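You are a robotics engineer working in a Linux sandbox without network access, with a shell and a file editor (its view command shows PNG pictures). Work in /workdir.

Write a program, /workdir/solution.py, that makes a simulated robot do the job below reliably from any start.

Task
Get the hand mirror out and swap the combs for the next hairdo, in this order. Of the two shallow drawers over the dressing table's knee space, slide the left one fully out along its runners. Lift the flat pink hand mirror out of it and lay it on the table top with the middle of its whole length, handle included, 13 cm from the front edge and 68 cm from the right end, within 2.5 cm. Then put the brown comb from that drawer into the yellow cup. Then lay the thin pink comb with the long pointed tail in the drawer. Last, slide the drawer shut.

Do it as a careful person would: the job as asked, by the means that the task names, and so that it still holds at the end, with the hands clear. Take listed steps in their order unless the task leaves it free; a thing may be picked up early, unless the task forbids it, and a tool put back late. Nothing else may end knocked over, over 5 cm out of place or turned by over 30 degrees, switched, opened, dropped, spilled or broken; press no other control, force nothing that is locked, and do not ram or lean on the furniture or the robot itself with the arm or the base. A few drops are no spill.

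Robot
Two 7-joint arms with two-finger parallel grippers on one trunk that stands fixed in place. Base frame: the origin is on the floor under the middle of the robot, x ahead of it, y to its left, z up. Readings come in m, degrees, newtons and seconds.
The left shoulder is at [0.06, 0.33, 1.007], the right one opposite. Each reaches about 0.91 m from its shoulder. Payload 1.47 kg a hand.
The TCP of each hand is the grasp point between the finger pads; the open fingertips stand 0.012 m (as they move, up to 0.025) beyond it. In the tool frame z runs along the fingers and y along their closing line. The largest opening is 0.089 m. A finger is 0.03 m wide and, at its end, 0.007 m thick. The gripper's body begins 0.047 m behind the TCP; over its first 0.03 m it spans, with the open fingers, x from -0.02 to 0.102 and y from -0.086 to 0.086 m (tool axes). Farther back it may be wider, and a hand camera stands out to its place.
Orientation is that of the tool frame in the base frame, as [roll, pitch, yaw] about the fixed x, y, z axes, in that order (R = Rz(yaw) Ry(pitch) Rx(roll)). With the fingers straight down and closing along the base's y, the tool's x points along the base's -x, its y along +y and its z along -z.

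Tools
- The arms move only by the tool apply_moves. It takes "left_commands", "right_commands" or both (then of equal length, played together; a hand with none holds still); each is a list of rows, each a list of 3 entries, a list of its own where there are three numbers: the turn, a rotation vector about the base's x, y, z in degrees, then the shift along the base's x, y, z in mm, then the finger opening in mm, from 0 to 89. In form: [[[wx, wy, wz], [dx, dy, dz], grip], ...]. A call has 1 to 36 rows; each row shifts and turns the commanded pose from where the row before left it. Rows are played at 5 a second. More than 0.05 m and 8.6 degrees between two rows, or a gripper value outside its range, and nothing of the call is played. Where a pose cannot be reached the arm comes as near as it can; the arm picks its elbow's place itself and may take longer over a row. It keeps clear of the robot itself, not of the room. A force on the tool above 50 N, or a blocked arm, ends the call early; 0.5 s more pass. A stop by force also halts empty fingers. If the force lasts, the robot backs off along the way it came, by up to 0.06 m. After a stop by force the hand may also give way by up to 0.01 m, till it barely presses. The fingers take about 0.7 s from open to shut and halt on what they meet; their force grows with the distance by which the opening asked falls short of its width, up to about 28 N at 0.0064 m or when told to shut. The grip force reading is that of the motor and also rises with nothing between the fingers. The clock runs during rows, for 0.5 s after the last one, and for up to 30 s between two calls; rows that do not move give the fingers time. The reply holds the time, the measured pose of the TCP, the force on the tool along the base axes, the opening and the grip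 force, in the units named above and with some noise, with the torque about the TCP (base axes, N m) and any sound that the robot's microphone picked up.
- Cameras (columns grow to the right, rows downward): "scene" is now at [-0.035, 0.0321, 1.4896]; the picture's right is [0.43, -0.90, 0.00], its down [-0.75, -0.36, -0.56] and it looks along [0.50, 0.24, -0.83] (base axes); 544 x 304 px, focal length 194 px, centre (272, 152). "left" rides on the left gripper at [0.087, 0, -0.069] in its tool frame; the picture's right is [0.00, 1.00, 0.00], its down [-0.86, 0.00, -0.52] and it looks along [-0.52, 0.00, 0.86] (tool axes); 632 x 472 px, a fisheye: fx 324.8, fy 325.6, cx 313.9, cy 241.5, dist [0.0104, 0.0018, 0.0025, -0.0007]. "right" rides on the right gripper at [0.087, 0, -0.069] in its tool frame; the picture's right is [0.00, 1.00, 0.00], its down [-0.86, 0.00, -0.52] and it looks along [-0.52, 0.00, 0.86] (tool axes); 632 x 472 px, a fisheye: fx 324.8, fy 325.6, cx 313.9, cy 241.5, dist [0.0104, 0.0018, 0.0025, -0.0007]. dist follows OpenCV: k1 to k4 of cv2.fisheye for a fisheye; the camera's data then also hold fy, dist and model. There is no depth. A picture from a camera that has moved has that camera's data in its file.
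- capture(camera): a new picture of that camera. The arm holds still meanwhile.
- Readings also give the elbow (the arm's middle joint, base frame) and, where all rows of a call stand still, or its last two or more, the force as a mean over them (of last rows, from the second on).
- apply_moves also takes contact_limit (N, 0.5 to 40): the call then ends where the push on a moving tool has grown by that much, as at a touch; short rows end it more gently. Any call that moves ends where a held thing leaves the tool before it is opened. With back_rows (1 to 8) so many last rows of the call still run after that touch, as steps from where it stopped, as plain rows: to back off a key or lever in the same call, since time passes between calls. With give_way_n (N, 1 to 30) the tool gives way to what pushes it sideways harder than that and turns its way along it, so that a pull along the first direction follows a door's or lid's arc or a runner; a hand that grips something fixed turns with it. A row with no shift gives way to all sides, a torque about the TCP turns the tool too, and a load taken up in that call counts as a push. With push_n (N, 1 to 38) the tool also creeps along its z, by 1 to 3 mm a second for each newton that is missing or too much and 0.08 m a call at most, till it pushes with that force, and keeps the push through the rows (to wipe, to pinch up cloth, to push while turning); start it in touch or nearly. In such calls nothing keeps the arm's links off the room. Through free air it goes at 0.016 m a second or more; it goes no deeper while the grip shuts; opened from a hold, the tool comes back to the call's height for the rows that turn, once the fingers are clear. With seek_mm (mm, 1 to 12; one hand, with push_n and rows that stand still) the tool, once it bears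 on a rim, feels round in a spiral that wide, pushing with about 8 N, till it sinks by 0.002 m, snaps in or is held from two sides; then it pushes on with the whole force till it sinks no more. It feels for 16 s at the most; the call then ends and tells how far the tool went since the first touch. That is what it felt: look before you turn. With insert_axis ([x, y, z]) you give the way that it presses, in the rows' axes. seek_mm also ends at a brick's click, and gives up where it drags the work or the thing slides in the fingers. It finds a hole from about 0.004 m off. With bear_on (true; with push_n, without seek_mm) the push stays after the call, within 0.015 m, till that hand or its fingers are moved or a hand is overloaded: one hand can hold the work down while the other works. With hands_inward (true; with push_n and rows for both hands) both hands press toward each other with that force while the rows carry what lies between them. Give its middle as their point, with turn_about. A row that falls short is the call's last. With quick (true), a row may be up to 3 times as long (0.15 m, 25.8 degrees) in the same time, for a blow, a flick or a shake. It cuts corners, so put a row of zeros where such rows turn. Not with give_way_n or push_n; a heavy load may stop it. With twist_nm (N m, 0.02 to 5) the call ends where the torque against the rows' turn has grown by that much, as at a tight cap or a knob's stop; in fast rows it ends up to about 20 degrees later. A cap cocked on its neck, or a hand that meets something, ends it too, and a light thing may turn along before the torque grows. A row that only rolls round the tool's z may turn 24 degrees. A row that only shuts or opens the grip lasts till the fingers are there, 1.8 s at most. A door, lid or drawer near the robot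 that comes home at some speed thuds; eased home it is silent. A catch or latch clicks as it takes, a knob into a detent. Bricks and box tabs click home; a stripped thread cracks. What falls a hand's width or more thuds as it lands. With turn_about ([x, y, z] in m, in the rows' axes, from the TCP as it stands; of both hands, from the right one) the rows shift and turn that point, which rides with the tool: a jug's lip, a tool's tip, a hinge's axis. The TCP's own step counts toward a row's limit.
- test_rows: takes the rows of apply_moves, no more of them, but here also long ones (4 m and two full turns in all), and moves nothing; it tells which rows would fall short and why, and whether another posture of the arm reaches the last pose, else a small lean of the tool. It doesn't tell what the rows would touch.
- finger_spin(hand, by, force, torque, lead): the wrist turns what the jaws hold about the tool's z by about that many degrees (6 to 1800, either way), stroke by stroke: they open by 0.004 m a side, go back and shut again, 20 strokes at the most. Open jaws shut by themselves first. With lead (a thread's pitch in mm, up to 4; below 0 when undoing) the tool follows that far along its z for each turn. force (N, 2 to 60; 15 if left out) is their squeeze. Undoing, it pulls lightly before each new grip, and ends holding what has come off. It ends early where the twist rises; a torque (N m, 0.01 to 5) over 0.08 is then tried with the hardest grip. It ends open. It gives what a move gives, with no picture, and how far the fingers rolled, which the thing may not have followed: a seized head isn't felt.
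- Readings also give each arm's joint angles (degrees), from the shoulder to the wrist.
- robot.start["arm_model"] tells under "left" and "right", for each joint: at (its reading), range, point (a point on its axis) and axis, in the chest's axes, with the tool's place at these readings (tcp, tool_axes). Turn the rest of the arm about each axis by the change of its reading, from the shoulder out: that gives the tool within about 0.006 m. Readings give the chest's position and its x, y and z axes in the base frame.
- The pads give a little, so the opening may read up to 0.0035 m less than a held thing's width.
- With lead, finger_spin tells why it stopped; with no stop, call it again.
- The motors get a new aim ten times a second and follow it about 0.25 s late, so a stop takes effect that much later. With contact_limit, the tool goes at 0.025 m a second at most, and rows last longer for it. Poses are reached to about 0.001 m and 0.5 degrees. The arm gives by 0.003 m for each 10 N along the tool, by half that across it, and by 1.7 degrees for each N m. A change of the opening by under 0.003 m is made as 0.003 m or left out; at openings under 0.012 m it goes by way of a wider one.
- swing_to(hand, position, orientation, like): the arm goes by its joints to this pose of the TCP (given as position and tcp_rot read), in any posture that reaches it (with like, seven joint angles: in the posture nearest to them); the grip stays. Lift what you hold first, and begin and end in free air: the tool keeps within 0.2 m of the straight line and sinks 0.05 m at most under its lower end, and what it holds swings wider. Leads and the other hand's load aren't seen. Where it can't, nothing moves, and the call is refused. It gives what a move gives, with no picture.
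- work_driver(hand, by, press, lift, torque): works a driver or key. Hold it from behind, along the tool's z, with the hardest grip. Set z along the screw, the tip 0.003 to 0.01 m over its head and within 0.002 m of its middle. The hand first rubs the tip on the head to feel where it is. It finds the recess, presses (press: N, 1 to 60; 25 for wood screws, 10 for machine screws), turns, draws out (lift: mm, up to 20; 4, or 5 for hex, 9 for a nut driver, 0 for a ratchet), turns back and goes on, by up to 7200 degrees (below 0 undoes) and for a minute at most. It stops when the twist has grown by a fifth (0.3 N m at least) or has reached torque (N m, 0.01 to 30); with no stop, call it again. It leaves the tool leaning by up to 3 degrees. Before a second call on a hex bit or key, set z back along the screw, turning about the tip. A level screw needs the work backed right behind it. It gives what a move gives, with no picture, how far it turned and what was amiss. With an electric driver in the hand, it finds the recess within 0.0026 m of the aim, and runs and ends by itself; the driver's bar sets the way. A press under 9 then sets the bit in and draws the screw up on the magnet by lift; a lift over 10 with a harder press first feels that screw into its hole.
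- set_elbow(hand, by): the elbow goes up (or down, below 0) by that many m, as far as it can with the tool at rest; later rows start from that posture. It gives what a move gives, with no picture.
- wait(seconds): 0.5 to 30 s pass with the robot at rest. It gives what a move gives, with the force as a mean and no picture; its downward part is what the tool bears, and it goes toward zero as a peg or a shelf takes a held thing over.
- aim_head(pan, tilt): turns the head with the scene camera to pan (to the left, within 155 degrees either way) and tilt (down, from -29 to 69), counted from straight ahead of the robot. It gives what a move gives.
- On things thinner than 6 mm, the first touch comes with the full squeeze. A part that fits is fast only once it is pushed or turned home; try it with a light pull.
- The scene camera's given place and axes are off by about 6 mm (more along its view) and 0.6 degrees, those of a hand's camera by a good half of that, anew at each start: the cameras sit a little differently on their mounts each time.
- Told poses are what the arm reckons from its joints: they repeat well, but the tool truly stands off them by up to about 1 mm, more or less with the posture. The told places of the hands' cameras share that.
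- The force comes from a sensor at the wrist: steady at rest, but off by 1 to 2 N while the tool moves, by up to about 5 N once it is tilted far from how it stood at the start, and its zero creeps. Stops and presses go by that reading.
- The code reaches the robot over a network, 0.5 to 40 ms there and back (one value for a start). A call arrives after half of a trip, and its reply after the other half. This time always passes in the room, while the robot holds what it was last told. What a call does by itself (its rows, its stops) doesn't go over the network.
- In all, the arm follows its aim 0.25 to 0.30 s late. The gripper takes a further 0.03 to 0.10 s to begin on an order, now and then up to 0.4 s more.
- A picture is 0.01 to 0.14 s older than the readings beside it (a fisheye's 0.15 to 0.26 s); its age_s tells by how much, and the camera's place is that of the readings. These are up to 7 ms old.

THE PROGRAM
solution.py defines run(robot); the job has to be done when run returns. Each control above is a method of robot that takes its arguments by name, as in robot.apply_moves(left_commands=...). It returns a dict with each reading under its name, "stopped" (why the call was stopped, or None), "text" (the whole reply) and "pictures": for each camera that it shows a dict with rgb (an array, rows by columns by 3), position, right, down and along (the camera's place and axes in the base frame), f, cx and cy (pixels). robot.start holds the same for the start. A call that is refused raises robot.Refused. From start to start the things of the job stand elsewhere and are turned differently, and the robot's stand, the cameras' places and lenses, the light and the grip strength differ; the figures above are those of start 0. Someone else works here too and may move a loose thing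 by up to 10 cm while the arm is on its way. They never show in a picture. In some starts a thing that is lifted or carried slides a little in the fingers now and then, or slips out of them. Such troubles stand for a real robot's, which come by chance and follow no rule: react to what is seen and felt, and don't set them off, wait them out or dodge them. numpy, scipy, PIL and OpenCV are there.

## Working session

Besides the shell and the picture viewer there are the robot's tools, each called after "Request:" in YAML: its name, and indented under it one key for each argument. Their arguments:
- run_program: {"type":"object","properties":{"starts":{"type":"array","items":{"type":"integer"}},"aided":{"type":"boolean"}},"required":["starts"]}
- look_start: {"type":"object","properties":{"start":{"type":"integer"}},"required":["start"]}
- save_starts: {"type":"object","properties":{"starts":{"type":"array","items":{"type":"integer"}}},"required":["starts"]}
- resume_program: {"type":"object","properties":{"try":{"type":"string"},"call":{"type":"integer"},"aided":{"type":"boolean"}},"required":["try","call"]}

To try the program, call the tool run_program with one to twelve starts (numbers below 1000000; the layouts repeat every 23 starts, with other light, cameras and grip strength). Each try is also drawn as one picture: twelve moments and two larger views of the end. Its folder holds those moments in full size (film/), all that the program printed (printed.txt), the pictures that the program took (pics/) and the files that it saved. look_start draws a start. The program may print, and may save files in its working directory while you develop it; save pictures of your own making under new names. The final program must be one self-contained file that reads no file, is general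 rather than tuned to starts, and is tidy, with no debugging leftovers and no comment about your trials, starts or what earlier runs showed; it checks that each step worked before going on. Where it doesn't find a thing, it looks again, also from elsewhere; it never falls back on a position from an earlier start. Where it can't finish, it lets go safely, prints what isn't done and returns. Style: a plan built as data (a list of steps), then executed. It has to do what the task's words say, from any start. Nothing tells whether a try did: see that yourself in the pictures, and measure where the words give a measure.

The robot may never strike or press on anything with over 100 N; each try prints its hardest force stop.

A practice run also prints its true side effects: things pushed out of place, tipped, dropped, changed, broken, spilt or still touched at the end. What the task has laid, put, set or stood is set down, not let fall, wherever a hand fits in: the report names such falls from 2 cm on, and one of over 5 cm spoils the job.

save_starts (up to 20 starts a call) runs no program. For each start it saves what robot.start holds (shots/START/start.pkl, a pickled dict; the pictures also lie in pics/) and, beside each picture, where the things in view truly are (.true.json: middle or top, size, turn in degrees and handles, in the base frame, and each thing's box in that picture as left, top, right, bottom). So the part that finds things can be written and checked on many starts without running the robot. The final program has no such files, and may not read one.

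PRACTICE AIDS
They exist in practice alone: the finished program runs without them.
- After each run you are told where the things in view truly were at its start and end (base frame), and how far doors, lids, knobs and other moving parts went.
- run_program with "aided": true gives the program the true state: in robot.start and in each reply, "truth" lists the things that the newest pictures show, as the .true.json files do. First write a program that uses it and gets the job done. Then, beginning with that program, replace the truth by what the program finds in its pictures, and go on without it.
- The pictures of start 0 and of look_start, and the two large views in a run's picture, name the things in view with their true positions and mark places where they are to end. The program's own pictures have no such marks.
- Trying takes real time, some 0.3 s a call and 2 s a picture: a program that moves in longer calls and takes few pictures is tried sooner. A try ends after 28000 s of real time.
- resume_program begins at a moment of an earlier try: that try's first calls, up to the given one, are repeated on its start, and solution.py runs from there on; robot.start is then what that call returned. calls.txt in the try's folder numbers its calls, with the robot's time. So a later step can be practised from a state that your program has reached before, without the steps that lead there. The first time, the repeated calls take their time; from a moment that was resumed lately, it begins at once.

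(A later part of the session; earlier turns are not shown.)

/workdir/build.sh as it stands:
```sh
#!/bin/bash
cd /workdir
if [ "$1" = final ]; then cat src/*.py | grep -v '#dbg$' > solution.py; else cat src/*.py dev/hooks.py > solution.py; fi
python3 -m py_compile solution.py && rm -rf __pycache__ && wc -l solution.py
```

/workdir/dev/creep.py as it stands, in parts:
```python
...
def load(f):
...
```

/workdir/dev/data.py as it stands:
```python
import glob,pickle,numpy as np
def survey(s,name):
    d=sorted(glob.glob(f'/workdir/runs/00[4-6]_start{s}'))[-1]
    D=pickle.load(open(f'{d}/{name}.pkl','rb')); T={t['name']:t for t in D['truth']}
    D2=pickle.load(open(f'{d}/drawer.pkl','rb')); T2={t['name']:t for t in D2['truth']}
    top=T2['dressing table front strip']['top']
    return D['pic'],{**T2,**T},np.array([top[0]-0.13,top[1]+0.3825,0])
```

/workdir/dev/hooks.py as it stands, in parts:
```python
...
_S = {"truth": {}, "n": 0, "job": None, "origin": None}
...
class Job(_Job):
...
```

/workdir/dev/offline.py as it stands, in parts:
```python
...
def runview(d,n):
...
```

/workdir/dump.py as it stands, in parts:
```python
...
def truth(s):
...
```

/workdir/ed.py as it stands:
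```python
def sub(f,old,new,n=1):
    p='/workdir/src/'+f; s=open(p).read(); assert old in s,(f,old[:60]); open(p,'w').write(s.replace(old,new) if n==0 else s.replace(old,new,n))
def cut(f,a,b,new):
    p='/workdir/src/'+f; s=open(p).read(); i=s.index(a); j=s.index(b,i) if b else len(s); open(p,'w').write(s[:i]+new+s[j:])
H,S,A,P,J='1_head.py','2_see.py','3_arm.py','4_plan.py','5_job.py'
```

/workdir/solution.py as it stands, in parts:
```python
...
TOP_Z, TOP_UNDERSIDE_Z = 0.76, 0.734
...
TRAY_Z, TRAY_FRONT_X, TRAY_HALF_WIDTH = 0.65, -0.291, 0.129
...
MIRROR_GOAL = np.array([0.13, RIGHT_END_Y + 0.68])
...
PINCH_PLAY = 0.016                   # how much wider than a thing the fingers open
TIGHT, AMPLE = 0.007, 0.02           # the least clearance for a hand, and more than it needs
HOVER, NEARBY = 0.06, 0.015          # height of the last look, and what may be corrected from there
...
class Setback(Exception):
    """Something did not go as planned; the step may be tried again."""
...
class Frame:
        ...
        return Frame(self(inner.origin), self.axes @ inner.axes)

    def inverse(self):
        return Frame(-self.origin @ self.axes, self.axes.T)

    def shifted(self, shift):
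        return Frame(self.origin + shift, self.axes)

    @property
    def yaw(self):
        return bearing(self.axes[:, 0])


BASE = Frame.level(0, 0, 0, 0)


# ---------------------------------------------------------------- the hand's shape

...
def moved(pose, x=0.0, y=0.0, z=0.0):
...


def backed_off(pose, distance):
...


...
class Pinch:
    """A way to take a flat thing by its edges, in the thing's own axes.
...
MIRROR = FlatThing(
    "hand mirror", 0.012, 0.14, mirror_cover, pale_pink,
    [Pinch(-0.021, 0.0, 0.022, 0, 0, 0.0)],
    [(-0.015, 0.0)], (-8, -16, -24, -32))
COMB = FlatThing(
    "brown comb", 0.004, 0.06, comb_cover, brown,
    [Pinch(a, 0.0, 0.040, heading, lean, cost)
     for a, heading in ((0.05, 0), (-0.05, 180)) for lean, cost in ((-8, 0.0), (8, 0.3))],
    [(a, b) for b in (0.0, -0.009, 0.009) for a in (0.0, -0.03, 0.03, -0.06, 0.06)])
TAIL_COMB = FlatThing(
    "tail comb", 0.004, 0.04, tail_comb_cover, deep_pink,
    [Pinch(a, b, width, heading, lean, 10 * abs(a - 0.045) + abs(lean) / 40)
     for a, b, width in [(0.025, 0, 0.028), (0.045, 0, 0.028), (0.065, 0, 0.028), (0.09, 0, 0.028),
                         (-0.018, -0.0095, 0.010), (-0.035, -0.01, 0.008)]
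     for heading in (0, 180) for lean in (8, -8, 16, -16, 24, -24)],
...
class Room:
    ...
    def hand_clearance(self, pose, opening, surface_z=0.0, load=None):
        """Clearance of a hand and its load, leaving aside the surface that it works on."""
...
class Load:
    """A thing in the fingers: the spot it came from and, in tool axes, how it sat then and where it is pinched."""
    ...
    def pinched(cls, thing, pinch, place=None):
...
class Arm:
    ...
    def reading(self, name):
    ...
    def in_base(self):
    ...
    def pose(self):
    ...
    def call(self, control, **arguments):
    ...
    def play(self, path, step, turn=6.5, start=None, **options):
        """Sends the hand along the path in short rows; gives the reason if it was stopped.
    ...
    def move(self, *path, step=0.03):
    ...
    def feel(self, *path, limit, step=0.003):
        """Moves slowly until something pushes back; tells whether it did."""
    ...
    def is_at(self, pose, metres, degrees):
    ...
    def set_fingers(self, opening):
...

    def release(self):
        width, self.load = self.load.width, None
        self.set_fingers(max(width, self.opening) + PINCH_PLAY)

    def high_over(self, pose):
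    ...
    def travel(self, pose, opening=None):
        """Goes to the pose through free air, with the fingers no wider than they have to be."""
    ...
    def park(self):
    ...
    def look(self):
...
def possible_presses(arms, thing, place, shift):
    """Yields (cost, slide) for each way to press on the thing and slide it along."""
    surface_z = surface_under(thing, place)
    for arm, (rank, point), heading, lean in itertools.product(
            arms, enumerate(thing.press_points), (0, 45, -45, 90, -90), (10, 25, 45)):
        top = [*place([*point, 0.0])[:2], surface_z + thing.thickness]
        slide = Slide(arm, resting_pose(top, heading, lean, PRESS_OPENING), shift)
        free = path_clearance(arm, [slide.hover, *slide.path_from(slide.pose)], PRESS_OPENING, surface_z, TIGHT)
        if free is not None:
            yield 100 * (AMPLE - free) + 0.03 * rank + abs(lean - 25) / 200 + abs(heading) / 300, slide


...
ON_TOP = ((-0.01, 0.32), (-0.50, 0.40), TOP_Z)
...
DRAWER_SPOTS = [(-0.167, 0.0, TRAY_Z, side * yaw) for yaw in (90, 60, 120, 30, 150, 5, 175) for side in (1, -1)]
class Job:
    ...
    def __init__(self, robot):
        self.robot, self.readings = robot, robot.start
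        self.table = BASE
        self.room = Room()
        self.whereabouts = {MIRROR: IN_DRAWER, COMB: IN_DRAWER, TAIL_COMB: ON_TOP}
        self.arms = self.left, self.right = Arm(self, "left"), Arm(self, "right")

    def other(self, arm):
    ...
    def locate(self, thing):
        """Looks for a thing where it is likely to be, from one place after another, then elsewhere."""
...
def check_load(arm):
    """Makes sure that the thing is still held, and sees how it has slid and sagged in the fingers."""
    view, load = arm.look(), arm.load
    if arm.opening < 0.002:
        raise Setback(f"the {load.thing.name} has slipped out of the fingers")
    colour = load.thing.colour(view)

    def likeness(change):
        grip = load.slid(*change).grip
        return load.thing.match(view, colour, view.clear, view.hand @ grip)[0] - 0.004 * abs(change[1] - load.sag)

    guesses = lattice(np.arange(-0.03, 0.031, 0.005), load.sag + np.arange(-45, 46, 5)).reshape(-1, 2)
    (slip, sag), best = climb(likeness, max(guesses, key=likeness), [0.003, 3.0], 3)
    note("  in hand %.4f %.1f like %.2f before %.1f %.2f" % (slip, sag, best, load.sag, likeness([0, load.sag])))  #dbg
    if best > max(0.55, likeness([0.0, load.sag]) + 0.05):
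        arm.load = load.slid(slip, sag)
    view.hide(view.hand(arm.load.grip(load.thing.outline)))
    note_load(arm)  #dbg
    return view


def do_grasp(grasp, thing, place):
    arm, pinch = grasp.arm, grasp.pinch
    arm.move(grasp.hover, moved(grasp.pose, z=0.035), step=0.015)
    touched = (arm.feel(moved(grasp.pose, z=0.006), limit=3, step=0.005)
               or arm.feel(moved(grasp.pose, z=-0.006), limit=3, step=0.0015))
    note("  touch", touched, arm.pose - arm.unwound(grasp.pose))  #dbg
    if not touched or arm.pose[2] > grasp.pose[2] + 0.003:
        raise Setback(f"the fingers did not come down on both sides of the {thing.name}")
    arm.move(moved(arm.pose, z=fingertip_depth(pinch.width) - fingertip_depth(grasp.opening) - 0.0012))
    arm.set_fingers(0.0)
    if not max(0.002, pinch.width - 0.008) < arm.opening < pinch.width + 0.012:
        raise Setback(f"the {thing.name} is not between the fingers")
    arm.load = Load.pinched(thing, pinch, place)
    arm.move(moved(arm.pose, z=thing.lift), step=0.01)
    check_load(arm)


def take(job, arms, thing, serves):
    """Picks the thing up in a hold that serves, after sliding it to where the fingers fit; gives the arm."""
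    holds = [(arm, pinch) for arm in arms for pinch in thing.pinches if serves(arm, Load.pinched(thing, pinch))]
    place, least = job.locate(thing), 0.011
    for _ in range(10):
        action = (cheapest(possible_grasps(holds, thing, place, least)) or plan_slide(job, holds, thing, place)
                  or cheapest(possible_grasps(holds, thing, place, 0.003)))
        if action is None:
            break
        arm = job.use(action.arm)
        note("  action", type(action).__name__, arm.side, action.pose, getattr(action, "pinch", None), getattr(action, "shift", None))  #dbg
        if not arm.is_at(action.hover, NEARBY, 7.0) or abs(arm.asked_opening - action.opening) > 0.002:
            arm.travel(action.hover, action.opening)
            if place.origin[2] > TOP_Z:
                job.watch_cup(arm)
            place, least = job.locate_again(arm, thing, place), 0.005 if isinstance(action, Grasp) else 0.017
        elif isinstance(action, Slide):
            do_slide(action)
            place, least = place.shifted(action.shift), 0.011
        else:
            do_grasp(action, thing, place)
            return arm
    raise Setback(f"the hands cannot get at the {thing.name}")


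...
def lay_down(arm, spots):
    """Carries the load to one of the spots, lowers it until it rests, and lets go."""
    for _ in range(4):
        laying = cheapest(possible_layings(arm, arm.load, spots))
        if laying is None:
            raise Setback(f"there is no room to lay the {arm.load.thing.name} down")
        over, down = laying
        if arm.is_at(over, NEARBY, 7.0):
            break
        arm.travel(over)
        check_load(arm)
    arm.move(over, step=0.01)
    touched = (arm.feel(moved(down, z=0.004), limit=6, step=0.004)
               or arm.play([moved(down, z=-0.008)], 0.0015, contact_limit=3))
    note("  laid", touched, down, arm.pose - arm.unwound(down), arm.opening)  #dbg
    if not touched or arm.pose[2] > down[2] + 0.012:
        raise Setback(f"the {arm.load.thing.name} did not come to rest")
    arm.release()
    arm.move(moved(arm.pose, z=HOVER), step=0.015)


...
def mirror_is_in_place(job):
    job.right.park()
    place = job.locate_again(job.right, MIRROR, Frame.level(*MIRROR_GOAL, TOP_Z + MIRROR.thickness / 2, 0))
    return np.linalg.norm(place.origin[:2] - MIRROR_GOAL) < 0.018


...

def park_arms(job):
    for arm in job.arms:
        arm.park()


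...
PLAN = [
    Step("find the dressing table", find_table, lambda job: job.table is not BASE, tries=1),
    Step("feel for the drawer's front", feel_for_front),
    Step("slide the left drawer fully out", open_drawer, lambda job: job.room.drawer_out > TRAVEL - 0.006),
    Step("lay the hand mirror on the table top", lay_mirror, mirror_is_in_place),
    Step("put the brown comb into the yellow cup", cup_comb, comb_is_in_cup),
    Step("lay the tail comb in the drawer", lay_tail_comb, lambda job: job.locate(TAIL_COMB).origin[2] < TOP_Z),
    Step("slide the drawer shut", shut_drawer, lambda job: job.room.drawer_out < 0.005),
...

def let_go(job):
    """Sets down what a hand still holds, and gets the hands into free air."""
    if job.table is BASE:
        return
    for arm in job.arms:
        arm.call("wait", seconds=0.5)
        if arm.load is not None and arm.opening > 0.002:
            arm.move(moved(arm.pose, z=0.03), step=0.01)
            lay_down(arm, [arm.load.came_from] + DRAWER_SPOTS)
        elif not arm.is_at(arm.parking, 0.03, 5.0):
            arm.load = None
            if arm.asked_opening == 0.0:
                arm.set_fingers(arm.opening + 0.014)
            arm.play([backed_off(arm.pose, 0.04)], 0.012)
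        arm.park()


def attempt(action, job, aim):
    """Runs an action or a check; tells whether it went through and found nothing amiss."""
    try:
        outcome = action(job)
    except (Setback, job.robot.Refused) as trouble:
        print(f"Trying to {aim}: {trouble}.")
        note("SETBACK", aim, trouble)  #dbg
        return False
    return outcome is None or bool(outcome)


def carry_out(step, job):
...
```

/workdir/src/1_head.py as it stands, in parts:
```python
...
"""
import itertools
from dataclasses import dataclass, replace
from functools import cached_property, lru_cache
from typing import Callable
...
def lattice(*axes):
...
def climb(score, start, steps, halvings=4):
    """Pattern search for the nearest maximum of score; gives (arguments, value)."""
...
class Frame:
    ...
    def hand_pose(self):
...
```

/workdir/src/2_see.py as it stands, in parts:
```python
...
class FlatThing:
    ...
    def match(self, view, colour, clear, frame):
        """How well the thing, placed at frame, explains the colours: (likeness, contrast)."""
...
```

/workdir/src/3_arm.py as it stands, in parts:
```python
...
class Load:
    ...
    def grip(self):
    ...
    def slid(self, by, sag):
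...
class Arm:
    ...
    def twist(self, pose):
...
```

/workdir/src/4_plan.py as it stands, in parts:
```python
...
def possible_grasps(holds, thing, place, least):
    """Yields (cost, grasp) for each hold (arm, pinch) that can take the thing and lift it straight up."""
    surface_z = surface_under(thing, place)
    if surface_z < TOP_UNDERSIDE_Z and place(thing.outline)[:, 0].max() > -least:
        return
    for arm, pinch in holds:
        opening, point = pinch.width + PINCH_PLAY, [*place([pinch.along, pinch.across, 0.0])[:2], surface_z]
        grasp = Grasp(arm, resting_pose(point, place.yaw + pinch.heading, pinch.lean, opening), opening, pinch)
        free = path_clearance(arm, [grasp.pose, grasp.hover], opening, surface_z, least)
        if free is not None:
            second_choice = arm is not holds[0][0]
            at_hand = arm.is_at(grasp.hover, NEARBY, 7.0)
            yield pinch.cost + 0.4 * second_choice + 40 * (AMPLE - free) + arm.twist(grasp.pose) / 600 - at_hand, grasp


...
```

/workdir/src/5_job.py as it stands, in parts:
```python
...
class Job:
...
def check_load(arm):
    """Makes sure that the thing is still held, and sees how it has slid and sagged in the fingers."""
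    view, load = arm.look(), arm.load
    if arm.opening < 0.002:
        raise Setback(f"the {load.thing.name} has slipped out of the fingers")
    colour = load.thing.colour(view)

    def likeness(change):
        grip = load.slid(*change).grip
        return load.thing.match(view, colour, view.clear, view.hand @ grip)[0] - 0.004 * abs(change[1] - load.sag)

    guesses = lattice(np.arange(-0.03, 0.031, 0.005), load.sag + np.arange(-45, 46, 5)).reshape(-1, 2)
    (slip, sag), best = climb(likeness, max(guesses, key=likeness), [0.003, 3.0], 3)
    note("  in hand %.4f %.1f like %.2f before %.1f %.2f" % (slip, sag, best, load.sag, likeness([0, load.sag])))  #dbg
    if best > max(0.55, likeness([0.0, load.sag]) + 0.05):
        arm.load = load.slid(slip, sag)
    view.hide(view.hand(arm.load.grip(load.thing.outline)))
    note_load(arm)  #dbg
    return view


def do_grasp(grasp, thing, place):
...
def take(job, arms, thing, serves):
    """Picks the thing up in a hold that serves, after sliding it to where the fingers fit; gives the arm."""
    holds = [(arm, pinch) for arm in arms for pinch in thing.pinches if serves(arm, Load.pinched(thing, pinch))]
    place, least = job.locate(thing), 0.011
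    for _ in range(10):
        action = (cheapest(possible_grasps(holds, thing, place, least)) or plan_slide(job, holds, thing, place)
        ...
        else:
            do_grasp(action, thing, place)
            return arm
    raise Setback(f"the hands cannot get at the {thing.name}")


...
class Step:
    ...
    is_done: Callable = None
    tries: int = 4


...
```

```bash
cd /workdir && cat > e_tmp.py <<'E'
from ed import *
sub(P,'''            yield 100 * (AMPLE - free) + 0.03 * rank + abs(lean - 25) / 200 + abs(heading) / 300, slide''',
'''            at_hand = arm.is_at(slide.hover, NEARBY, 7.0)
            yield 100 * (AMPLE - free) + 0.03 * rank + abs(lean - 25) / 200 + abs(heading) / 300 - at_hand, slide''')
sub(J,"    for _ in range(10):\n        action","    for _ in range(16):\n        action")
sub(A,'''        width, self.load = self.load.width, None
        self.set_fingers(max(width, self.opening) + PINCH_PLAY)
''','''        self.check_grip()
        load, self.load = self.load, None
        self.job.set_down.add(load.thing)
        self.set_fingers(max(load.width, self.opening) + PINCH_PLAY)
''')
sub(A,'''    def release(self):''','''    @property
    def is_holding(self):
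        return self.load is not None and self.opening > 0.002

    def check_grip(self):
        if not self.is_holding:
            raise Setback(f"the {self.load.thing.name} has slipped out of the fingers")

    def release(self):''')
sub(J,'''    if arm.opening < 0.002:
        raise Setback(f"the {load.thing.name} has slipped out of the fingers")
''','''    arm.check_grip()
''')
sub(J,'''TAIL_COMB: ON_TOP}
''','''TAIL_COMB: ON_TOP}
        self.set_down = set()
''')
sub(J,'''    arm.load = Load.pinched(thing, pinch, place)
''','''    arm.load = Load.pinched(thing, pinch, place)
    arm.job.set_down.discard(thing)
''')
sub(J,"    return np.linalg.norm(place.origin[:2] - MIRROR_GOAL) < 0.018","    return MIRROR in job.set_down and np.linalg.norm(place.origin[:2] - MIRROR_GOAL) < 0.018")
sub(J,'''def park_arms(job):''','''def tail_comb_is_in_drawer(job):
    return TAIL_COMB in job.set_down and job.locate(TAIL_COMB).origin[2] < TOP_Z


def park_arms(job):''')
sub(J,"lambda job: job.locate(TAIL_COMB).origin[2] < TOP_Z)","tail_comb_is_in_drawer)")
cut(J,"def let_go(job):","def attempt(",'''def put_aside(arm):
    """Lays the load where it came from or in the drawer; failing that, on what is right under it."""
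    try:
        if arm.job.room.hand_clearance(arm.pose, arm.opening, load=arm.load) < TIGHT:
            arm.move(moved(arm.pose, z=0.03), step=0.01)
        lay_down(arm, [arm.load.came_from] + DRAWER_SPOTS)
    except Setback:
        if arm.is_holding and arm.feel(moved(arm.pose, z=TRAY_Z - arm.pose[2]), limit=4, step=0.005):
            arm.release()
            arm.job.set_down.clear()
        raise


def let_go(job):
    """Sets down what a hand still holds, and gets the hands into free air."""
    if job.table is BASE:
        return
    job.right.call("wait", seconds=0.5)
    for arm in job.arms:
        if arm.is_holding:
            put_aside(arm)
        elif not arm.is_at(arm.parking, 0.03, 5.0):
            arm.load = None
            if arm.asked_opening == 0.0:
                arm.set_fingers(arm.opening + 0.014)
            arm.play([backed_off(arm.pose, 0.04)], 0.012)
        arm.park()


''')
sub(J,"            arm.release()\n            arm.job.set_down.clear()\n","            arm.release()\n")
# set_down is recorded by lay_down alone
sub(A,'''        load, self.load = self.load, None
        self.job.set_down.add(load.thing)
        self.set_fingers(max(load.width, self.opening) + PINCH_PLAY)
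''','''        width, self.load = self.load.width, None
        self.set_fingers(max(width, self.opening) + PINCH_PLAY)
''')
sub(J,'''        raise Setback(f"the {arm.load.thing.name} did not come to rest")
    arm.release()
''','''        raise Setback(f"the {thing.name} did not come to rest")
    arm.release()
    arm.job.set_down.add(thing)
''')
sub(J,'''and lets go."""
    for _ in range(4):''','''and lets go."""
    thing = arm.load.thing
    for _ in range(4):''')
sub(J,"there is no room to lay the {arm.load.thing.name} down","there is no room to lay the {thing.name} down")
E
python3 e_tmp.py; rm e_tmp.py
cat > dev/exp_brown.py <<'E'

def _run(robot):
    job = Job(robot)
    for step in PLAN[:4]: carry_out(step, job)
    kinds = [(0.052, 24), (0.052, 16), (0.052, 8), (0.052, -8)]
    for rep in range(3):
        for a, lean in kinds:
            COMB.pinches = [Pinch(s * a, 0, 0.04, h, lean, 0) for s, h in ((1, 0), (-1, 180))]
            try:
                arm = take(job, [job.right], COMB, lambda a, l: True)
                t0 = job.readings["time"]; f = arm.reading("grasp_force"); rel = []
                def see():
                    arm.look(); c = arm.in_base.inverse()(_S["truth"]["comb"]["centre"]) - arm.load.pivot
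                    rel.append("%.0f/%.0f" % (1000 * np.hypot(c[0], c[2]), np.degrees(np.arctan2(c[2], -c[0])) + lean))
                see(); p = arm.pose
                try:
                    up = np.array([0.0, 0.0, 1.08, 25, 80 + lean, 0])
                    arm.travel(up); see(); arm.move(moved(up, z=-0.02), up, step=0.001); see()
                    q = [round(x) for x in arm.reading("joint angles")]
                    arm.travel(p); see()
                    print(lean, "f", f, "held", round(job.readings["time"] - t0), *rel, q)
                    lay_down(arm, [(-0.15, 0, TRAY_Z, yaw) for yaw in (150, -150, 30, -30, 5, 175)])
                except Setback as e:
                    print(lean, "f", f, "LOST" if not arm.is_holding else "", round(job.readings["time"] - t0), *rel, str(e)[:60]); attempt(let_go, job, "let go")
            except Setback as e:
                print(lean, "setback", str(e)[:90]); attempt(let_go, job, "let go")
E
cat src/*.py dev/hooks.py dev/exp_brown.py > solution.py && python3 -m py_compile solution.py && echo ok
```

```text
ok
```

Request:
run_program:
  starts: [1,13,14,11]
  aided: true

```text
start 1: the program ran to its end; ended at 906 s after 539 calls; force stops 0; side effects: none; picture: runs/027_start1/film.png
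truly, at the start (base frame, m): left shallow drawer middle [0.764, 0.082, 0.665], slid to 0.0 (shut 0.0, open 0.32); dressing table front strip top [0.73, -0.3, 0.76], turned -90.0 degrees; plastic cup middle [0.749, 0.18, 0.81], turned 10.0 degrees; pink tail comb middle [0.65, 0.062, 0.762], turned -112.0 degrees; tablet power button middle [0.51, 0.423, 0.951], slid to -0.0 (shut 0.0, open 0.001); grey tablet middle [0.455, 0.425, 0.856], turned -40.0 degrees; tray release button middle [0.397, 0.322, 0.74], slid to -0.0 (shut 0.0, open 0.006); grey tablet stand middle [0.452, 0.421, 0.813], turned -40.0 degrees
truly, at the end (base frame, m): left shallow drawer middle [0.444, 0.082, 0.665], slid to 0.32 (shut 0.0, open 0.32); hand mirror middle [0.731, -0.2, 0.766], turned -59.0 degrees; dressing table front strip top [0.73, -0.3, 0.76], turned -90.0 degrees; comb middle [0.423, 0.078, 0.652], turned 151.0 degrees; plastic cup middle [0.749, 0.18, 0.81], turned 10.0 degrees; pink tail comb middle [0.65, 0.062, 0.762], turned -112.0 degrees; left shallow drawer tray top [0.502, 0.082, 0.65], turned -90.0 degrees; tablet power button middle [0.51, 0.423, 0.951], slid to -0.0 (shut 0.0, open 0.001); grey tablet middle [0.455, 0.425, 0.856], turned -40.0 degrees; grey tablet stand middle [0.452, 0.421, 0.813], turned -40.0 degrees; white teddy bear middle [0.771, 0.535, 0.816]; pink silk peony middle [0.86, 0.63, 0.937], turned -63.0 degrees; high chair tray middle [0.399, 0.478, 0.741], slid to 0.0 (shut 0.0, open 0.07); tray release button middle [0.397, 0.322, 0.74], slid to -0.0 (shut 0.0, open 0.006); cream heart pot middle [0.885, 0.608, 0.914], turned -90.0 degrees; right little drawer middle [0.876, 0.535, 0.806], slid to 0.0 (shut 0.0, open 0.052)
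truly, parts that move: left shallow drawer slides from 0 (shut) to 320 (open) mm: 0 at the start, 0 to 320 on the way, 320 at the end; tablet power button slides from 0 (shut) to 1 (open) mm: -0 at the start, -0 to -0 on the way, -0 at the end; tray release button slides from 0 (shut) to 6 (open) mm: -0 at the start, -0 to -0 on the way, -0 at the end; high chair tray slides from 0 (shut) to 70 (open) mm: 0 at the start, 0 to 0 on the way, 0 at the end; right little drawer slides from 0 (shut) to 52 (open) mm: 0 at the start, 0 to 0 on the way, 0 at the end; middle little drawer slides from 0 (shut) to 52 (open) mm: 0 at the start, 0 to 0 on the way, 0 at the end; right shallow drawer slides from 0 (shut) to 320 (open) mm: 0 at the start, 0 to 0 on the way, 0 at the end
24 f 20.4 held 22 53/1 54/1 54/0 53/1 [96, 77, -80, 118, 24, -53, 58]
16 setback the fingers did not come down on both sides of the brown comb
8 f 20.9 held 23 55/1 55/0 54/1 54/0 [93, 42, -63, 121, 12, -46, 29]
-8 f 20.5 held 23 51/-0 51/1 52/1 51/1 [68, 14, -35, 102, -132, 7, 143]
-8 f 20.5  23 51/-0 51/1 52/1 51/1 there is no room to lay the brown comb down
24 f 20.2 held 23 53/1 53/1 53/1 53/1 [98, 84, -85, 119, 22, -51, 68]
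16 f 20.9 held 22 55/0 55/1 55/0 54/-0 [95, 57, -70, 120, 16, -52, 42]
8 f 20.8 held 25 55/1 54/0 54/1 54/0 [35, 11, 5, 113, -153, 35, 157]
-8 f 21.2 held 23 52/0 53/1 53/1 52/1 [45, 11, -10, 104, -129, 11, 134]
-8 f 21.2  23 52/0 53/1 53/1 52/1 there is no room to lay the brown comb down
24 f 20.9 held 23 53/1 53/1 53/1 52/0 [97, 84, -85, 119, 22, -51, 68]
16 f 20.9 held 22 54/1 55/0 55/1 55/0 [96, 59, -71, 120, 17, -51, 44]
8 f 20.9 held 23 55/0 56/1 55/1 56/1 [60, 11, -21, 113, -153, 33, 161]
-8 f 21.2 held 23 53/0 54/0 53/1 52/1 [34, 11, 2, 105, -128, 13, 132]
-8 f 21.2  23 53/0 54/0 53/1 52/1 there is no room to lay the brown comb down

start 13: the program ran to its end; ended at 885 s after 527 calls; force stops 0; side effects: none; picture: runs/027_start13/film.png
truly, at the start (base frame, m): left shallow drawer middle [0.764, 0.082, 0.665], slid to 0.0 (shut 0.0, open 0.32); dressing table front strip top [0.73, -0.3, 0.76], turned -90.0 degrees; plastic cup middle [0.722, -0.003, 0.81], turned -122.0 degrees; pink tail comb middle [0.697, 0.121, 0.762], turned -32.0 degrees; tablet power button middle [0.51, 0.423, 0.951], slid to -0.0 (shut 0.0, open 0.001); grey tablet middle [0.455, 0.425, 0.856], turned -40.0 degrees; grey tablet stand middle [0.452, 0.421, 0.813], turned -40.0 degrees; tray release button middle [0.397, 0.322, 0.74], slid to -0.0 (shut 0.0, open 0.006); high chair tray middle [0.399, 0.478, 0.741], slid to 0.0 (shut 0.0, open 0.07)
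truly, at the end (base frame, m): left shallow drawer middle [0.444, 0.082, 0.665], slid to 0.32 (shut 0.0, open 0.32); hand mirror middle [0.73, -0.194, 0.766], turned -60.0 degrees; dressing table front strip top [0.73, -0.3, 0.76], turned -90.0 degrees; comb middle [0.431, 0.084, 0.652], turned 31.0 degrees; plastic cup middle [0.722, -0.003, 0.81], turned -122.0 degrees; pink tail comb middle [0.697, 0.121, 0.762], turned -32.0 degrees; left shallow drawer tray top [0.502, 0.082, 0.65], turned -90.0 degrees; tablet power button middle [0.51, 0.423, 0.951], slid to -0.0 (shut 0.0, open 0.001); grey tablet middle [0.455, 0.425, 0.856], turned -40.0 degrees; grey tablet stand middle [0.452, 0.421, 0.813], turned -40.0 degrees; white teddy bear middle [0.771, 0.535, 0.816]; pink silk peony middle [0.86, 0.63, 0.937], turned -63.0 degrees; high chair tray middle [0.399, 0.478, 0.741], slid to 0.0 (shut 0.0, open 0.07); cream heart pot middle [0.885, 0.608, 0.914], turned -90.0 degrees; tray release button middle [0.397, 0.322, 0.74], slid to -0.0 (shut 0.0, open 0.006); right little drawer middle [0.876, 0.535, 0.806], slid to 0.0 (shut 0.0, open 0.052)
truly, parts that move: left shallow drawer slides from 0 (shut) to 320 (open) mm: 0 at the start, 0 to 320 on the way, 320 at the end; tablet power button slides from 0 (shut) to 1 (open) mm: -0 at the start, -0 to -0 on the way, -0 at the end; tray release button slides from 0 (shut) to 6 (open) mm: -0 at the start, -0 to -0 on the way, -0 at the end; high chair tray slides from 0 (shut) to 70 (open) mm: 0 at the start, 0 to 0 on the way, 0 at the end; right little drawer slides from 0 (shut) to 52 (open) mm: 0 at the start, 0 to 0 on the way, 0 at the end; middle little drawer slides from 0 (shut) to 52 (open) mm: 0 at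 the start, 0 to 0 on the way, 0 at the end; right shallow drawer slides from 0 (shut) to 320 (open) mm: 0 at the start, 0 to 0 on the way, 0 at the end
24 f 27.4 held 24 54/-0 53/1 53/1 54/0 [69, 43, -31, 111, 25, -68, 7]
16 f 28.0 held 22 55/-1 55/1 55/1 56/0 [98, 64, -76, 119, 15, -48, 51]
8 f 28.0 held 23 56/0 56/0 56/0 56/1 [56, 12, -17, 112, -152, 34, 160]
-8 f 28.1 held 24 53/1 53/0 53/0 53/-0 [34, 12, 2, 104, -124, 13, 128]
-8 f 28.1  24 53/1 53/0 53/0 53/-0 there is no room to lay the brown comb down
24 f 28.4 held 23 54/-0 54/0 54/1 55/1 [98, 85, -85, 119, 22, -49, 69]
16 f 28.1 held 22 56/-0 56/1 56/1 56/0 [97, 61, -73, 119, 17, -50, 46]
8 f 27.9 held 25 53/1 53/0 52/1 53/1 [36, 12, 5, 112, -152, 35, 156]
-8 f 28.1 held 23 53/0 53/1 52/1 53/1 [47, 12, -11, 103, -126, 12, 133]
-8 f 28.1  23 53/0 53/1 52/1 53/1 there is no room to lay the brown comb down
24 f 28.1 held 23 54/0 54/0 54/0 54/-0 [98, 87, -86, 118, 22, -48, 70]
16 f 27.3 held 22 56/-0 55/0 55/1 56/0 [96, 59, -71, 119, 17, -51, 43]
8 setback the brown comb is not between the fingers
-8 f 27.8 held 23 53/0 53/0 53/-0 54/1 [100, 34, -73, 119, -14, -23, 45]
-8 f 27.8  23 53/0 53/0 53/-0 54/1 there is no room to lay the brown comb down

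start 14: the program ran to its end; ended at 915 s after 535 calls; force stops 0; side effects: none; picture: runs/027_start14/film.png
truly, at the start (base frame, m): left shallow drawer middle [0.814, 0.082, 0.665], slid to 0.0 (shut 0.0, open 0.32); dressing table front strip top [0.78, -0.3, 0.76], turned -90.0 degrees; plastic cup middle [0.703, 0.055, 0.81], turned -93.0 degrees; pink tail comb middle [0.752, 0.214, 0.762], turned -31.0 degrees; tablet power button middle [0.56, 0.423, 0.951], slid to -0.0 (shut 0.0, open 0.001); grey tablet middle [0.505, 0.425, 0.856], turned -40.0 degrees; tray release button middle [0.447, 0.322, 0.74], slid to -0.0 (shut 0.0, open 0.006); grey tablet stand middle [0.502, 0.421, 0.813], turned -40.0 degrees; high chair tray middle [0.449, 0.478, 0.741], slid to 0.0 (shut 0.0, open 0.07)
truly, at the end (base frame, m): left shallow drawer middle [0.494, 0.082, 0.665], slid to 0.32 (shut 0.0, open 0.32); hand mirror middle [0.78, -0.198, 0.766], turned -30.0 degrees; dressing table front strip top [0.78, -0.3, 0.76], turned -90.0 degrees; comb middle [0.471, 0.085, 0.652], turned -30.0 degrees; plastic cup middle [0.703, 0.055, 0.81], turned -93.0 degrees; pink tail comb middle [0.752, 0.214, 0.762], turned -31.0 degrees; left shallow drawer tray top [0.552, 0.082, 0.65], turned -90.0 degrees; tablet power button middle [0.56, 0.423, 0.951], slid to -0.0 (shut 0.0, open 0.001); grey tablet middle [0.505, 0.425, 0.856], turned -40.0 degrees; grey tablet stand middle [0.502, 0.421, 0.813], turned -40.0 degrees; white teddy bear middle [0.821, 0.535, 0.816]; pink silk peony middle [0.91, 0.63, 0.937], turned -63.0 degrees; high chair tray middle [0.449, 0.478, 0.741], slid to 0.0 (shut 0.0, open 0.07); cream heart pot middle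 [0.935, 0.608, 0.914], turned -90.0 degrees; tray release button middle [0.447, 0.322, 0.74], slid to -0.0 (shut 0.0, open 0.006); right little drawer middle [0.926, 0.535, 0.806], slid to 0.0 (shut 0.0, open 0.052)
truly, parts that move: left shallow drawer slides from 0 (shut) to 320 (open) mm: 0 at the start, 0 to 320 on the way, 320 at the end; tablet power button slides from 0 (shut) to 1 (open) mm: -0 at the start, -0 to -0 on the way, -0 at the end; tray release button slides from 0 (shut) to 6 (open) mm: -0 at the start, -0 to -0 on the way, -0 at the end; high chair tray slides from 0 (shut) to 70 (open) mm: 0 at the start, 0 to 0 on the way, 0 at the end; right little drawer slides from 0 (shut) to 52 (open) mm: 0 at the start, 0 to 0 on the way, 0 at the end; middle little drawer slides from 0 (shut) to 52 (open) mm: 0 at the start, 0 to 0 on the way, 0 at the end; right shallow drawer slides from 0 (shut) to 320 (open) mm: 0 at the start, 0 to 0 on the way, 0 at the end
24 setback stopped in row 6 (right hand): the held thing left the tool; the commanded pose is now the
16 f 21.0 held 25 52/-0 52/0 52/1 52/1 [86, 60, -68, 109, 15, -49, 43]
8 f 20.8 held 23 53/1 53/1 53/1 53/0 [84, 48, -62, 111, 7, -42, 36]
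8 f 20.8 LOST 33 53/1 53/1 53/1 53/0 stopped in row 6 (right hand): the held thing left the tool;
-8 f 20.9 held 23 52/0 52/5 52/5 52/7 [78, 30, -49, 110, 2, -21, 22]
-8 f 20.9  23 52/0 52/5 52/5 52/7 there is no room to lay the brown comb down
Trying to let go: there is no room to lay the brown comb down.
24 f 21.3 held 23 53/1 53/4 53/5 53/5 [88, 85, -85, 108, 23, -48, 68]
16 f 21.3 held 22 53/0 53/1 54/2 55/3 [85, 59, -66, 109, 16, -50, 42]
8 f 20.8 held 23 52/1 52/4 53/3 52/5 [91, 69, -87, 111, -10, -43, 77]
-8 f 20.4 held 23 53/1 52/1 52/1 53/3 [38, 19, -7, 94, -125, 8, 130]
-8 f 20.4  23 53/1 52/1 52/1 53/3 there is no room to lay the brown comb down
24 f 20.9 held 23 53/-0 53/1 54/1 53/1 [86, 74, -74, 106, 26, -52, 51]
16 f 21.0 held 22 53/-0 53/3 53/3 53/7 [78, 50, -52, 108, 18, -52, 25]
8 f 20.6 held 25 52/0 52/1 52/1 52/3 [88, 56, -73, 111, 1, -42, 52]
-8 f 20.9 held 24 52/1 52/1 52/0 53/3 [87, 44, -76, 104, -47, -26, 83]
-8 f 20.9  24 52/1 52/1 52/0 53/3 there is no room to lay the brown comb down

start 11: the program ran to its end; ended at 933 s after 553 calls; force stops 0; side effects: none; picture: runs/027_start11/film.png
truly, at the start (base frame, m): left shallow drawer middle [0.814, 0.082, 0.665], slid to 0.0 (shut 0.0, open 0.32); dressing table front strip top [0.78, -0.3, 0.76], turned -90.0 degrees; plastic cup middle [0.832, 0.124, 0.81], turned -33.0 degrees; pink tail comb middle [0.763, 0.222, 0.762], turned -178.0 degrees; tablet power button middle [0.56, 0.423, 0.951], slid to -0.0 (shut 0.0, open 0.001); grey tablet middle [0.505, 0.425, 0.856], turned -40.0 degrees; tray release button middle [0.447, 0.322, 0.74], slid to -0.0 (shut 0.0, open 0.006); grey tablet stand middle [0.502, 0.421, 0.813], turned -40.0 degrees
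truly, at the end (base frame, m): left shallow drawer middle [0.494, 0.082, 0.665], slid to 0.3199 (shut 0.0, open 0.32); hand mirror middle [0.783, -0.199, 0.766], turned -30.0 degrees; dressing table front strip top [0.78, -0.3, 0.76], turned -90.0 degrees; comb middle [0.473, 0.08, 0.652], turned -28.0 degrees; plastic cup middle [0.832, 0.124, 0.81], turned -33.0 degrees; pink tail comb middle [0.763, 0.222, 0.762], turned -178.0 degrees; left shallow drawer tray top [0.552, 0.082, 0.65], turned -90.0 degrees; tablet power button middle [0.56, 0.423, 0.951], slid to -0.0 (shut 0.0, open 0.001); grey tablet middle [0.505, 0.425, 0.856], turned -40.0 degrees; grey tablet stand middle [0.502, 0.421, 0.813], turned -40.0 degrees; white teddy bear middle [0.821, 0.535, 0.816]; high chair tray middle [0.449, 0.478, 0.741], slid to 0.0 (shut 0.0, open 0.07); pink silk peony middle [0.91, 0.63, 0.937], turned -63.0 degrees; tray release button middle [0.447, 0.322, 0.74], slid to -0.0 (shut 0.0, open 0.006); cream heart pot middle [0.935, 0.608, 0.914], turned -90.0 degrees; right little drawer middle [0.926, 0.535, 0.806], slid to 0.0 (shut 0.0, open 0.052)
truly, parts that move: left shallow drawer slides from 0 (shut) to 320 (open) mm: 0 at the start, 0 to 320 on the way, 319.9 at the end; tablet power button slides from 0 (shut) to 1 (open) mm: -0 at the start, -0 to -0 on the way, -0 at the end; tray release button slides from 0 (shut) to 6 (open) mm: -0 at the start, -0 to -0 on the way, -0 at the end; high chair tray slides from 0 (shut) to 70 (open) mm: 0 at the start, 0 to 0 on the way, 0 at the end; right little drawer slides from 0 (shut) to 52 (open) mm: 0 at the start, 0 to 0 on the way, 0 at the end; middle little drawer slides from 0 (shut) to 52 (open) mm: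 0 at the start, 0 to 0 on the way, 0 at the end; right shallow drawer slides from 0 (shut) to 320 (open) mm: 0 at the start, 0 to 0 on the way, 0 at the end
24 f 26.8 held 23 52/1 52/0 52/1 52/1 [23, 47, 25, 99, 11, -72, -25]
16 f 27.2 held 22 53/0 53/1 54/0 53/1 [59, 40, -25, 107, 18, -57, 5]
8 f 27.2 held 25 54/1 53/1 53/1 54/1 [69, 36, -36, 110, 16, -45, 11]
-8 f 26.7 held 23 51/1 52/1 51/1 51/1 [81, 32, -56, 111, -11, -22, 36]
-8 f 26.7  23 51/1 52/1 51/1 51/1 there is no room to lay the brown comb down
24 f 26.6 held 23 53/1 52/1 53/1 53/0 [85, 72, -72, 106, 25, -54, 49]
16 f 26.9 held 22 53/1 53/1 53/0 53/1 [75, 48, -48, 108, 17, -54, 23]
8 f 26.7 held 23 52/0 53/1 53/2 52/1 [88, 57, -74, 112, -1, -43, 55]
-8 f 26.9 held 23 50/0 50/1 51/0 50/1 [47, 20, -17, 92, -132, 4, 139]
-8 f 26.9  23 50/0 50/1 51/0 50/1 there is no room to lay the brown comb down
24 f 26.6 held 23 53/0 53/1 53/1 53/0 [84, 71, -71, 106, 24, -55, 48]
16 f 27.0 held 22 53/1 53/-0 53/0 53/0 [76, 48, -50, 108, 17, -54, 24]
8 f 26.7 held 23 52/0 52/1 53/1 52/1 [88, 57, -74, 112, -2, -43, 56]
-8 f 26.7 held 23 51/0 51/0 51/1 51/0 [49, 21, -19, 92, -132, 5, 140]
-8 f 26.7  23 51/0 51/0 51/1 51/0 there is no room to lay the brown comb down
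```

```bash
cd /workdir; cat > dev/t8.py <<'E'
exec(open('/workdir/dev/offline.py').read())
rows=[]
for d in ['027_start1','027_start13','027_start14','027_start11']:
    for f in sorted(glob.glob(f'/workdir/runs/{d}/v*.pkl')):
        n=int(f[-7:-4]); D=pickle.load(open(f,'rb'))
        if not D['load'] or D['load'][0]!='brown comb' or D['readings']['right_opening']<0.01: continue
        v=runview(f'/workdir/runs/{d}',n)
        if v.side!='right': continue
        c=v.hand.inverse()(v.truth['comb'][0]); L=v.load
        lean=np.degrees(np.arcsin(abs(L.seat.axes[2,0])))*np.sign(L.seat.axes[2,0]*L.seat.axes[0,0])
        if abs(lean)>10: continue
        (slip,sag),_=climb(lambda p:-np.linalg.norm((L.slid(*p).grip.origin-c)[[0,2]]),[0,0],[.004,4],7)
        rows.append((d,n,round(lean),v.hand.hand_pose()[4]>50,slip,sag,v.hand.origin[2]))
pickle.dump(rows,open('/tmp/inhand.pkl','wb')); print(len(rows))
E
python3 dev/t8.py; cat > dev/t9.py <<'E'
exec(open('/workdir/dev/offline.py').read())
rows=pickle.load(open('/tmp/inhand.pkl','rb')); res={}
for d,n,lean,up,slip,sag,z in rows[::2]:
    v=runview(f'/workdir/runs/{d}',n); load=v.load.slid(slip,sag); colour=COMB.colour(v)
    like=lambda ch: COMB.match(v,colour,v.clear,v.hand@load.slid(*ch).grip)[0]-0.004*abs(ch[1]-sag)
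    g=lattice(np.arange(-0.015,0.016,0.005),sag+np.arange(-20,21,5)).reshape(-1,2)
    p,b=climb(like,max(g,key=like),[.003,3],3)
    res.setdefault((bool(up),lean,d),[]).append('%d:%+.0f/%+.0f(%.2f,%.2f)'%(n,1000*p[0],p[1]-sag,b,like([0,sag])))
for k in sorted(res): print(k,*res[k])
E
python3 dev/t9.py
```

```text
138
(False, -8, '027_start1') 195:+0/+0(0.68,0.68) 207:+0/+0(0.68,0.68) 351:+0/+0(0.58,0.58) 363:+1/+0(0.58,0.58) 515:+0/+0(0.68,0.68) 527:+0/-1(0.68,0.68)
(False, -8, '027_start11') 201:+1/+0(0.65,0.64) 213:+1/-1(0.63,0.63) 365:-1/+0(0.71,0.71) 377:+0/-1(0.69,0.68) 529:+0/-1(0.63,0.62) 541:+0/-1(0.63,0.63)
(False, -8, '027_start13') 208:+2/-1(0.59,0.56) 220:+2/+0(0.60,0.58) 364:-2/+0(0.68,0.64) 376:-3/-1(0.68,0.64) 503:-3/+0(0.60,0.56) 515:-3/-1(0.60,0.56)
(False, -8, '027_start14') 197:-1/+0(0.66,0.64) 209:-3/+3(0.66,0.66) 355:+1/-1(0.72,0.68) 367:+2/-2(0.72,0.66) 511:-1/-1(0.69,0.65) 523:-1/-1(0.71,0.69)
(False, 8, '027_start1') 151:+0/-3(0.43,0.41) 163:+1/-6(0.42,0.39) 307:+3/+1(0.81,0.79) 319:+2/+2(0.81,0.79) 471:-1/+0(0.40,0.40) 483:-1/-2(0.39,0.36)
(False, 8, '027_start11') 157:-1/+0(0.84,0.83) 169:-1/+0(0.84,0.83) 321:+0/-2(0.51,0.51) 333:+1/+0(0.52,0.52) 485:+0/+1(0.51,0.51) 497:+0/+1(0.52,0.52)
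(False, 8, '027_start13') 164:+17/+23(0.51,0.29) 176:+18/+23(0.52,0.29) 320:-2/+2(0.77,0.75) 332:-2/+2(0.80,0.78)
(False, 8, '027_start14') 150:+15/+24(0.52,0.46) 162:+14/+22(0.52,0.45) 311:+1/+0(0.51,0.51) 323:+2/-0(0.48,0.46) 467:+0/+0(0.84,0.84) 479:+2/+1(0.83,0.82)
(True, -8, '027_start1') 200:-1/+0(0.84,0.84) 356:+0/-1(0.80,0.80) 520:+0/+0(0.84,0.84)
(True, -8, '027_start11') 206:+1/-1(0.82,0.80) 370:-1/-1(0.85,0.83) 534:-1/-1(0.81,0.79)
(True, -8, '027_start13') 213:+1/+0(0.73,0.73) 369:-1/+0(0.86,0.85) 508:-1/+0(0.73,0.71)
(True, -8, '027_start14') 202:+0/-1(0.75,0.74) 360:-1/-1(0.75,0.73) 516:+1/-1(0.76,0.74)
(True, 8, '027_start1') 156:-1/+2(0.77,0.77) 312:+0/+0(0.86,0.86) 476:-1/+2(0.82,0.82)
(True, 8, '027_start11') 162:+1/+0(0.86,0.85) 326:+2/+0(0.78,0.77) 490:-1/+3(0.83,0.81)
(True, 8, '027_start13') 169:+2/+2(0.76,0.74) 325:-1/+1(0.80,0.80)
(True, 8, '027_start14') 155:-1/+0(0.71,0.71) 316:+0/+1(0.74,0.74) 472:-1/+0(0.84,0.83)
```

```bash
cd /workdir && cat > e_tmp.py <<'E'
from ed import *
sub(J,"if best > max(0.55, likeness([0.0, load.sag]) + 0.05):","if best > max(0.6, likeness([0.0, load.sag]) + 0.02):")
sub(J,'''        self.set_down = set()
''','''        self.set_down, self.pinches_tried = set(), Counter()
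''')
sub(H,"import itertools\n","import itertools\nfrom collections import Counter\n")
sub(J,'''            do_grasp(action, thing, place)
''','''            job.pinches_tried[thing, action.pinch.along] += 1
            do_grasp(action, thing, place)
''')
sub(P,'''            second_choice = arm is not holds[0][0]
            at_hand = arm.is_at(grasp.hover, NEARBY, 7.0)
            yield pinch.cost + 0.4 * second_choice + 40 * (AMPLE - free) + arm.twist(grasp.pose) / 600 - at_hand, grasp
''','''            drawbacks = (arm is not holds[0][0]) + arm.job.pinches_tried[thing, pinch.along]
            at_hand = arm.is_at(grasp.hover, NEARBY, 7.0)
            yield pinch.cost + 0.4 * drawbacks + 40 * (AMPLE - free) + arm.twist(grasp.pose) / 600 - at_hand, grasp
''')
sub(J,"tries: int = 4","tries: int = 7")
E
python3 e_tmp.py; rm e_tmp.py; ./build.sh
```

```text
1420 solution.py
```

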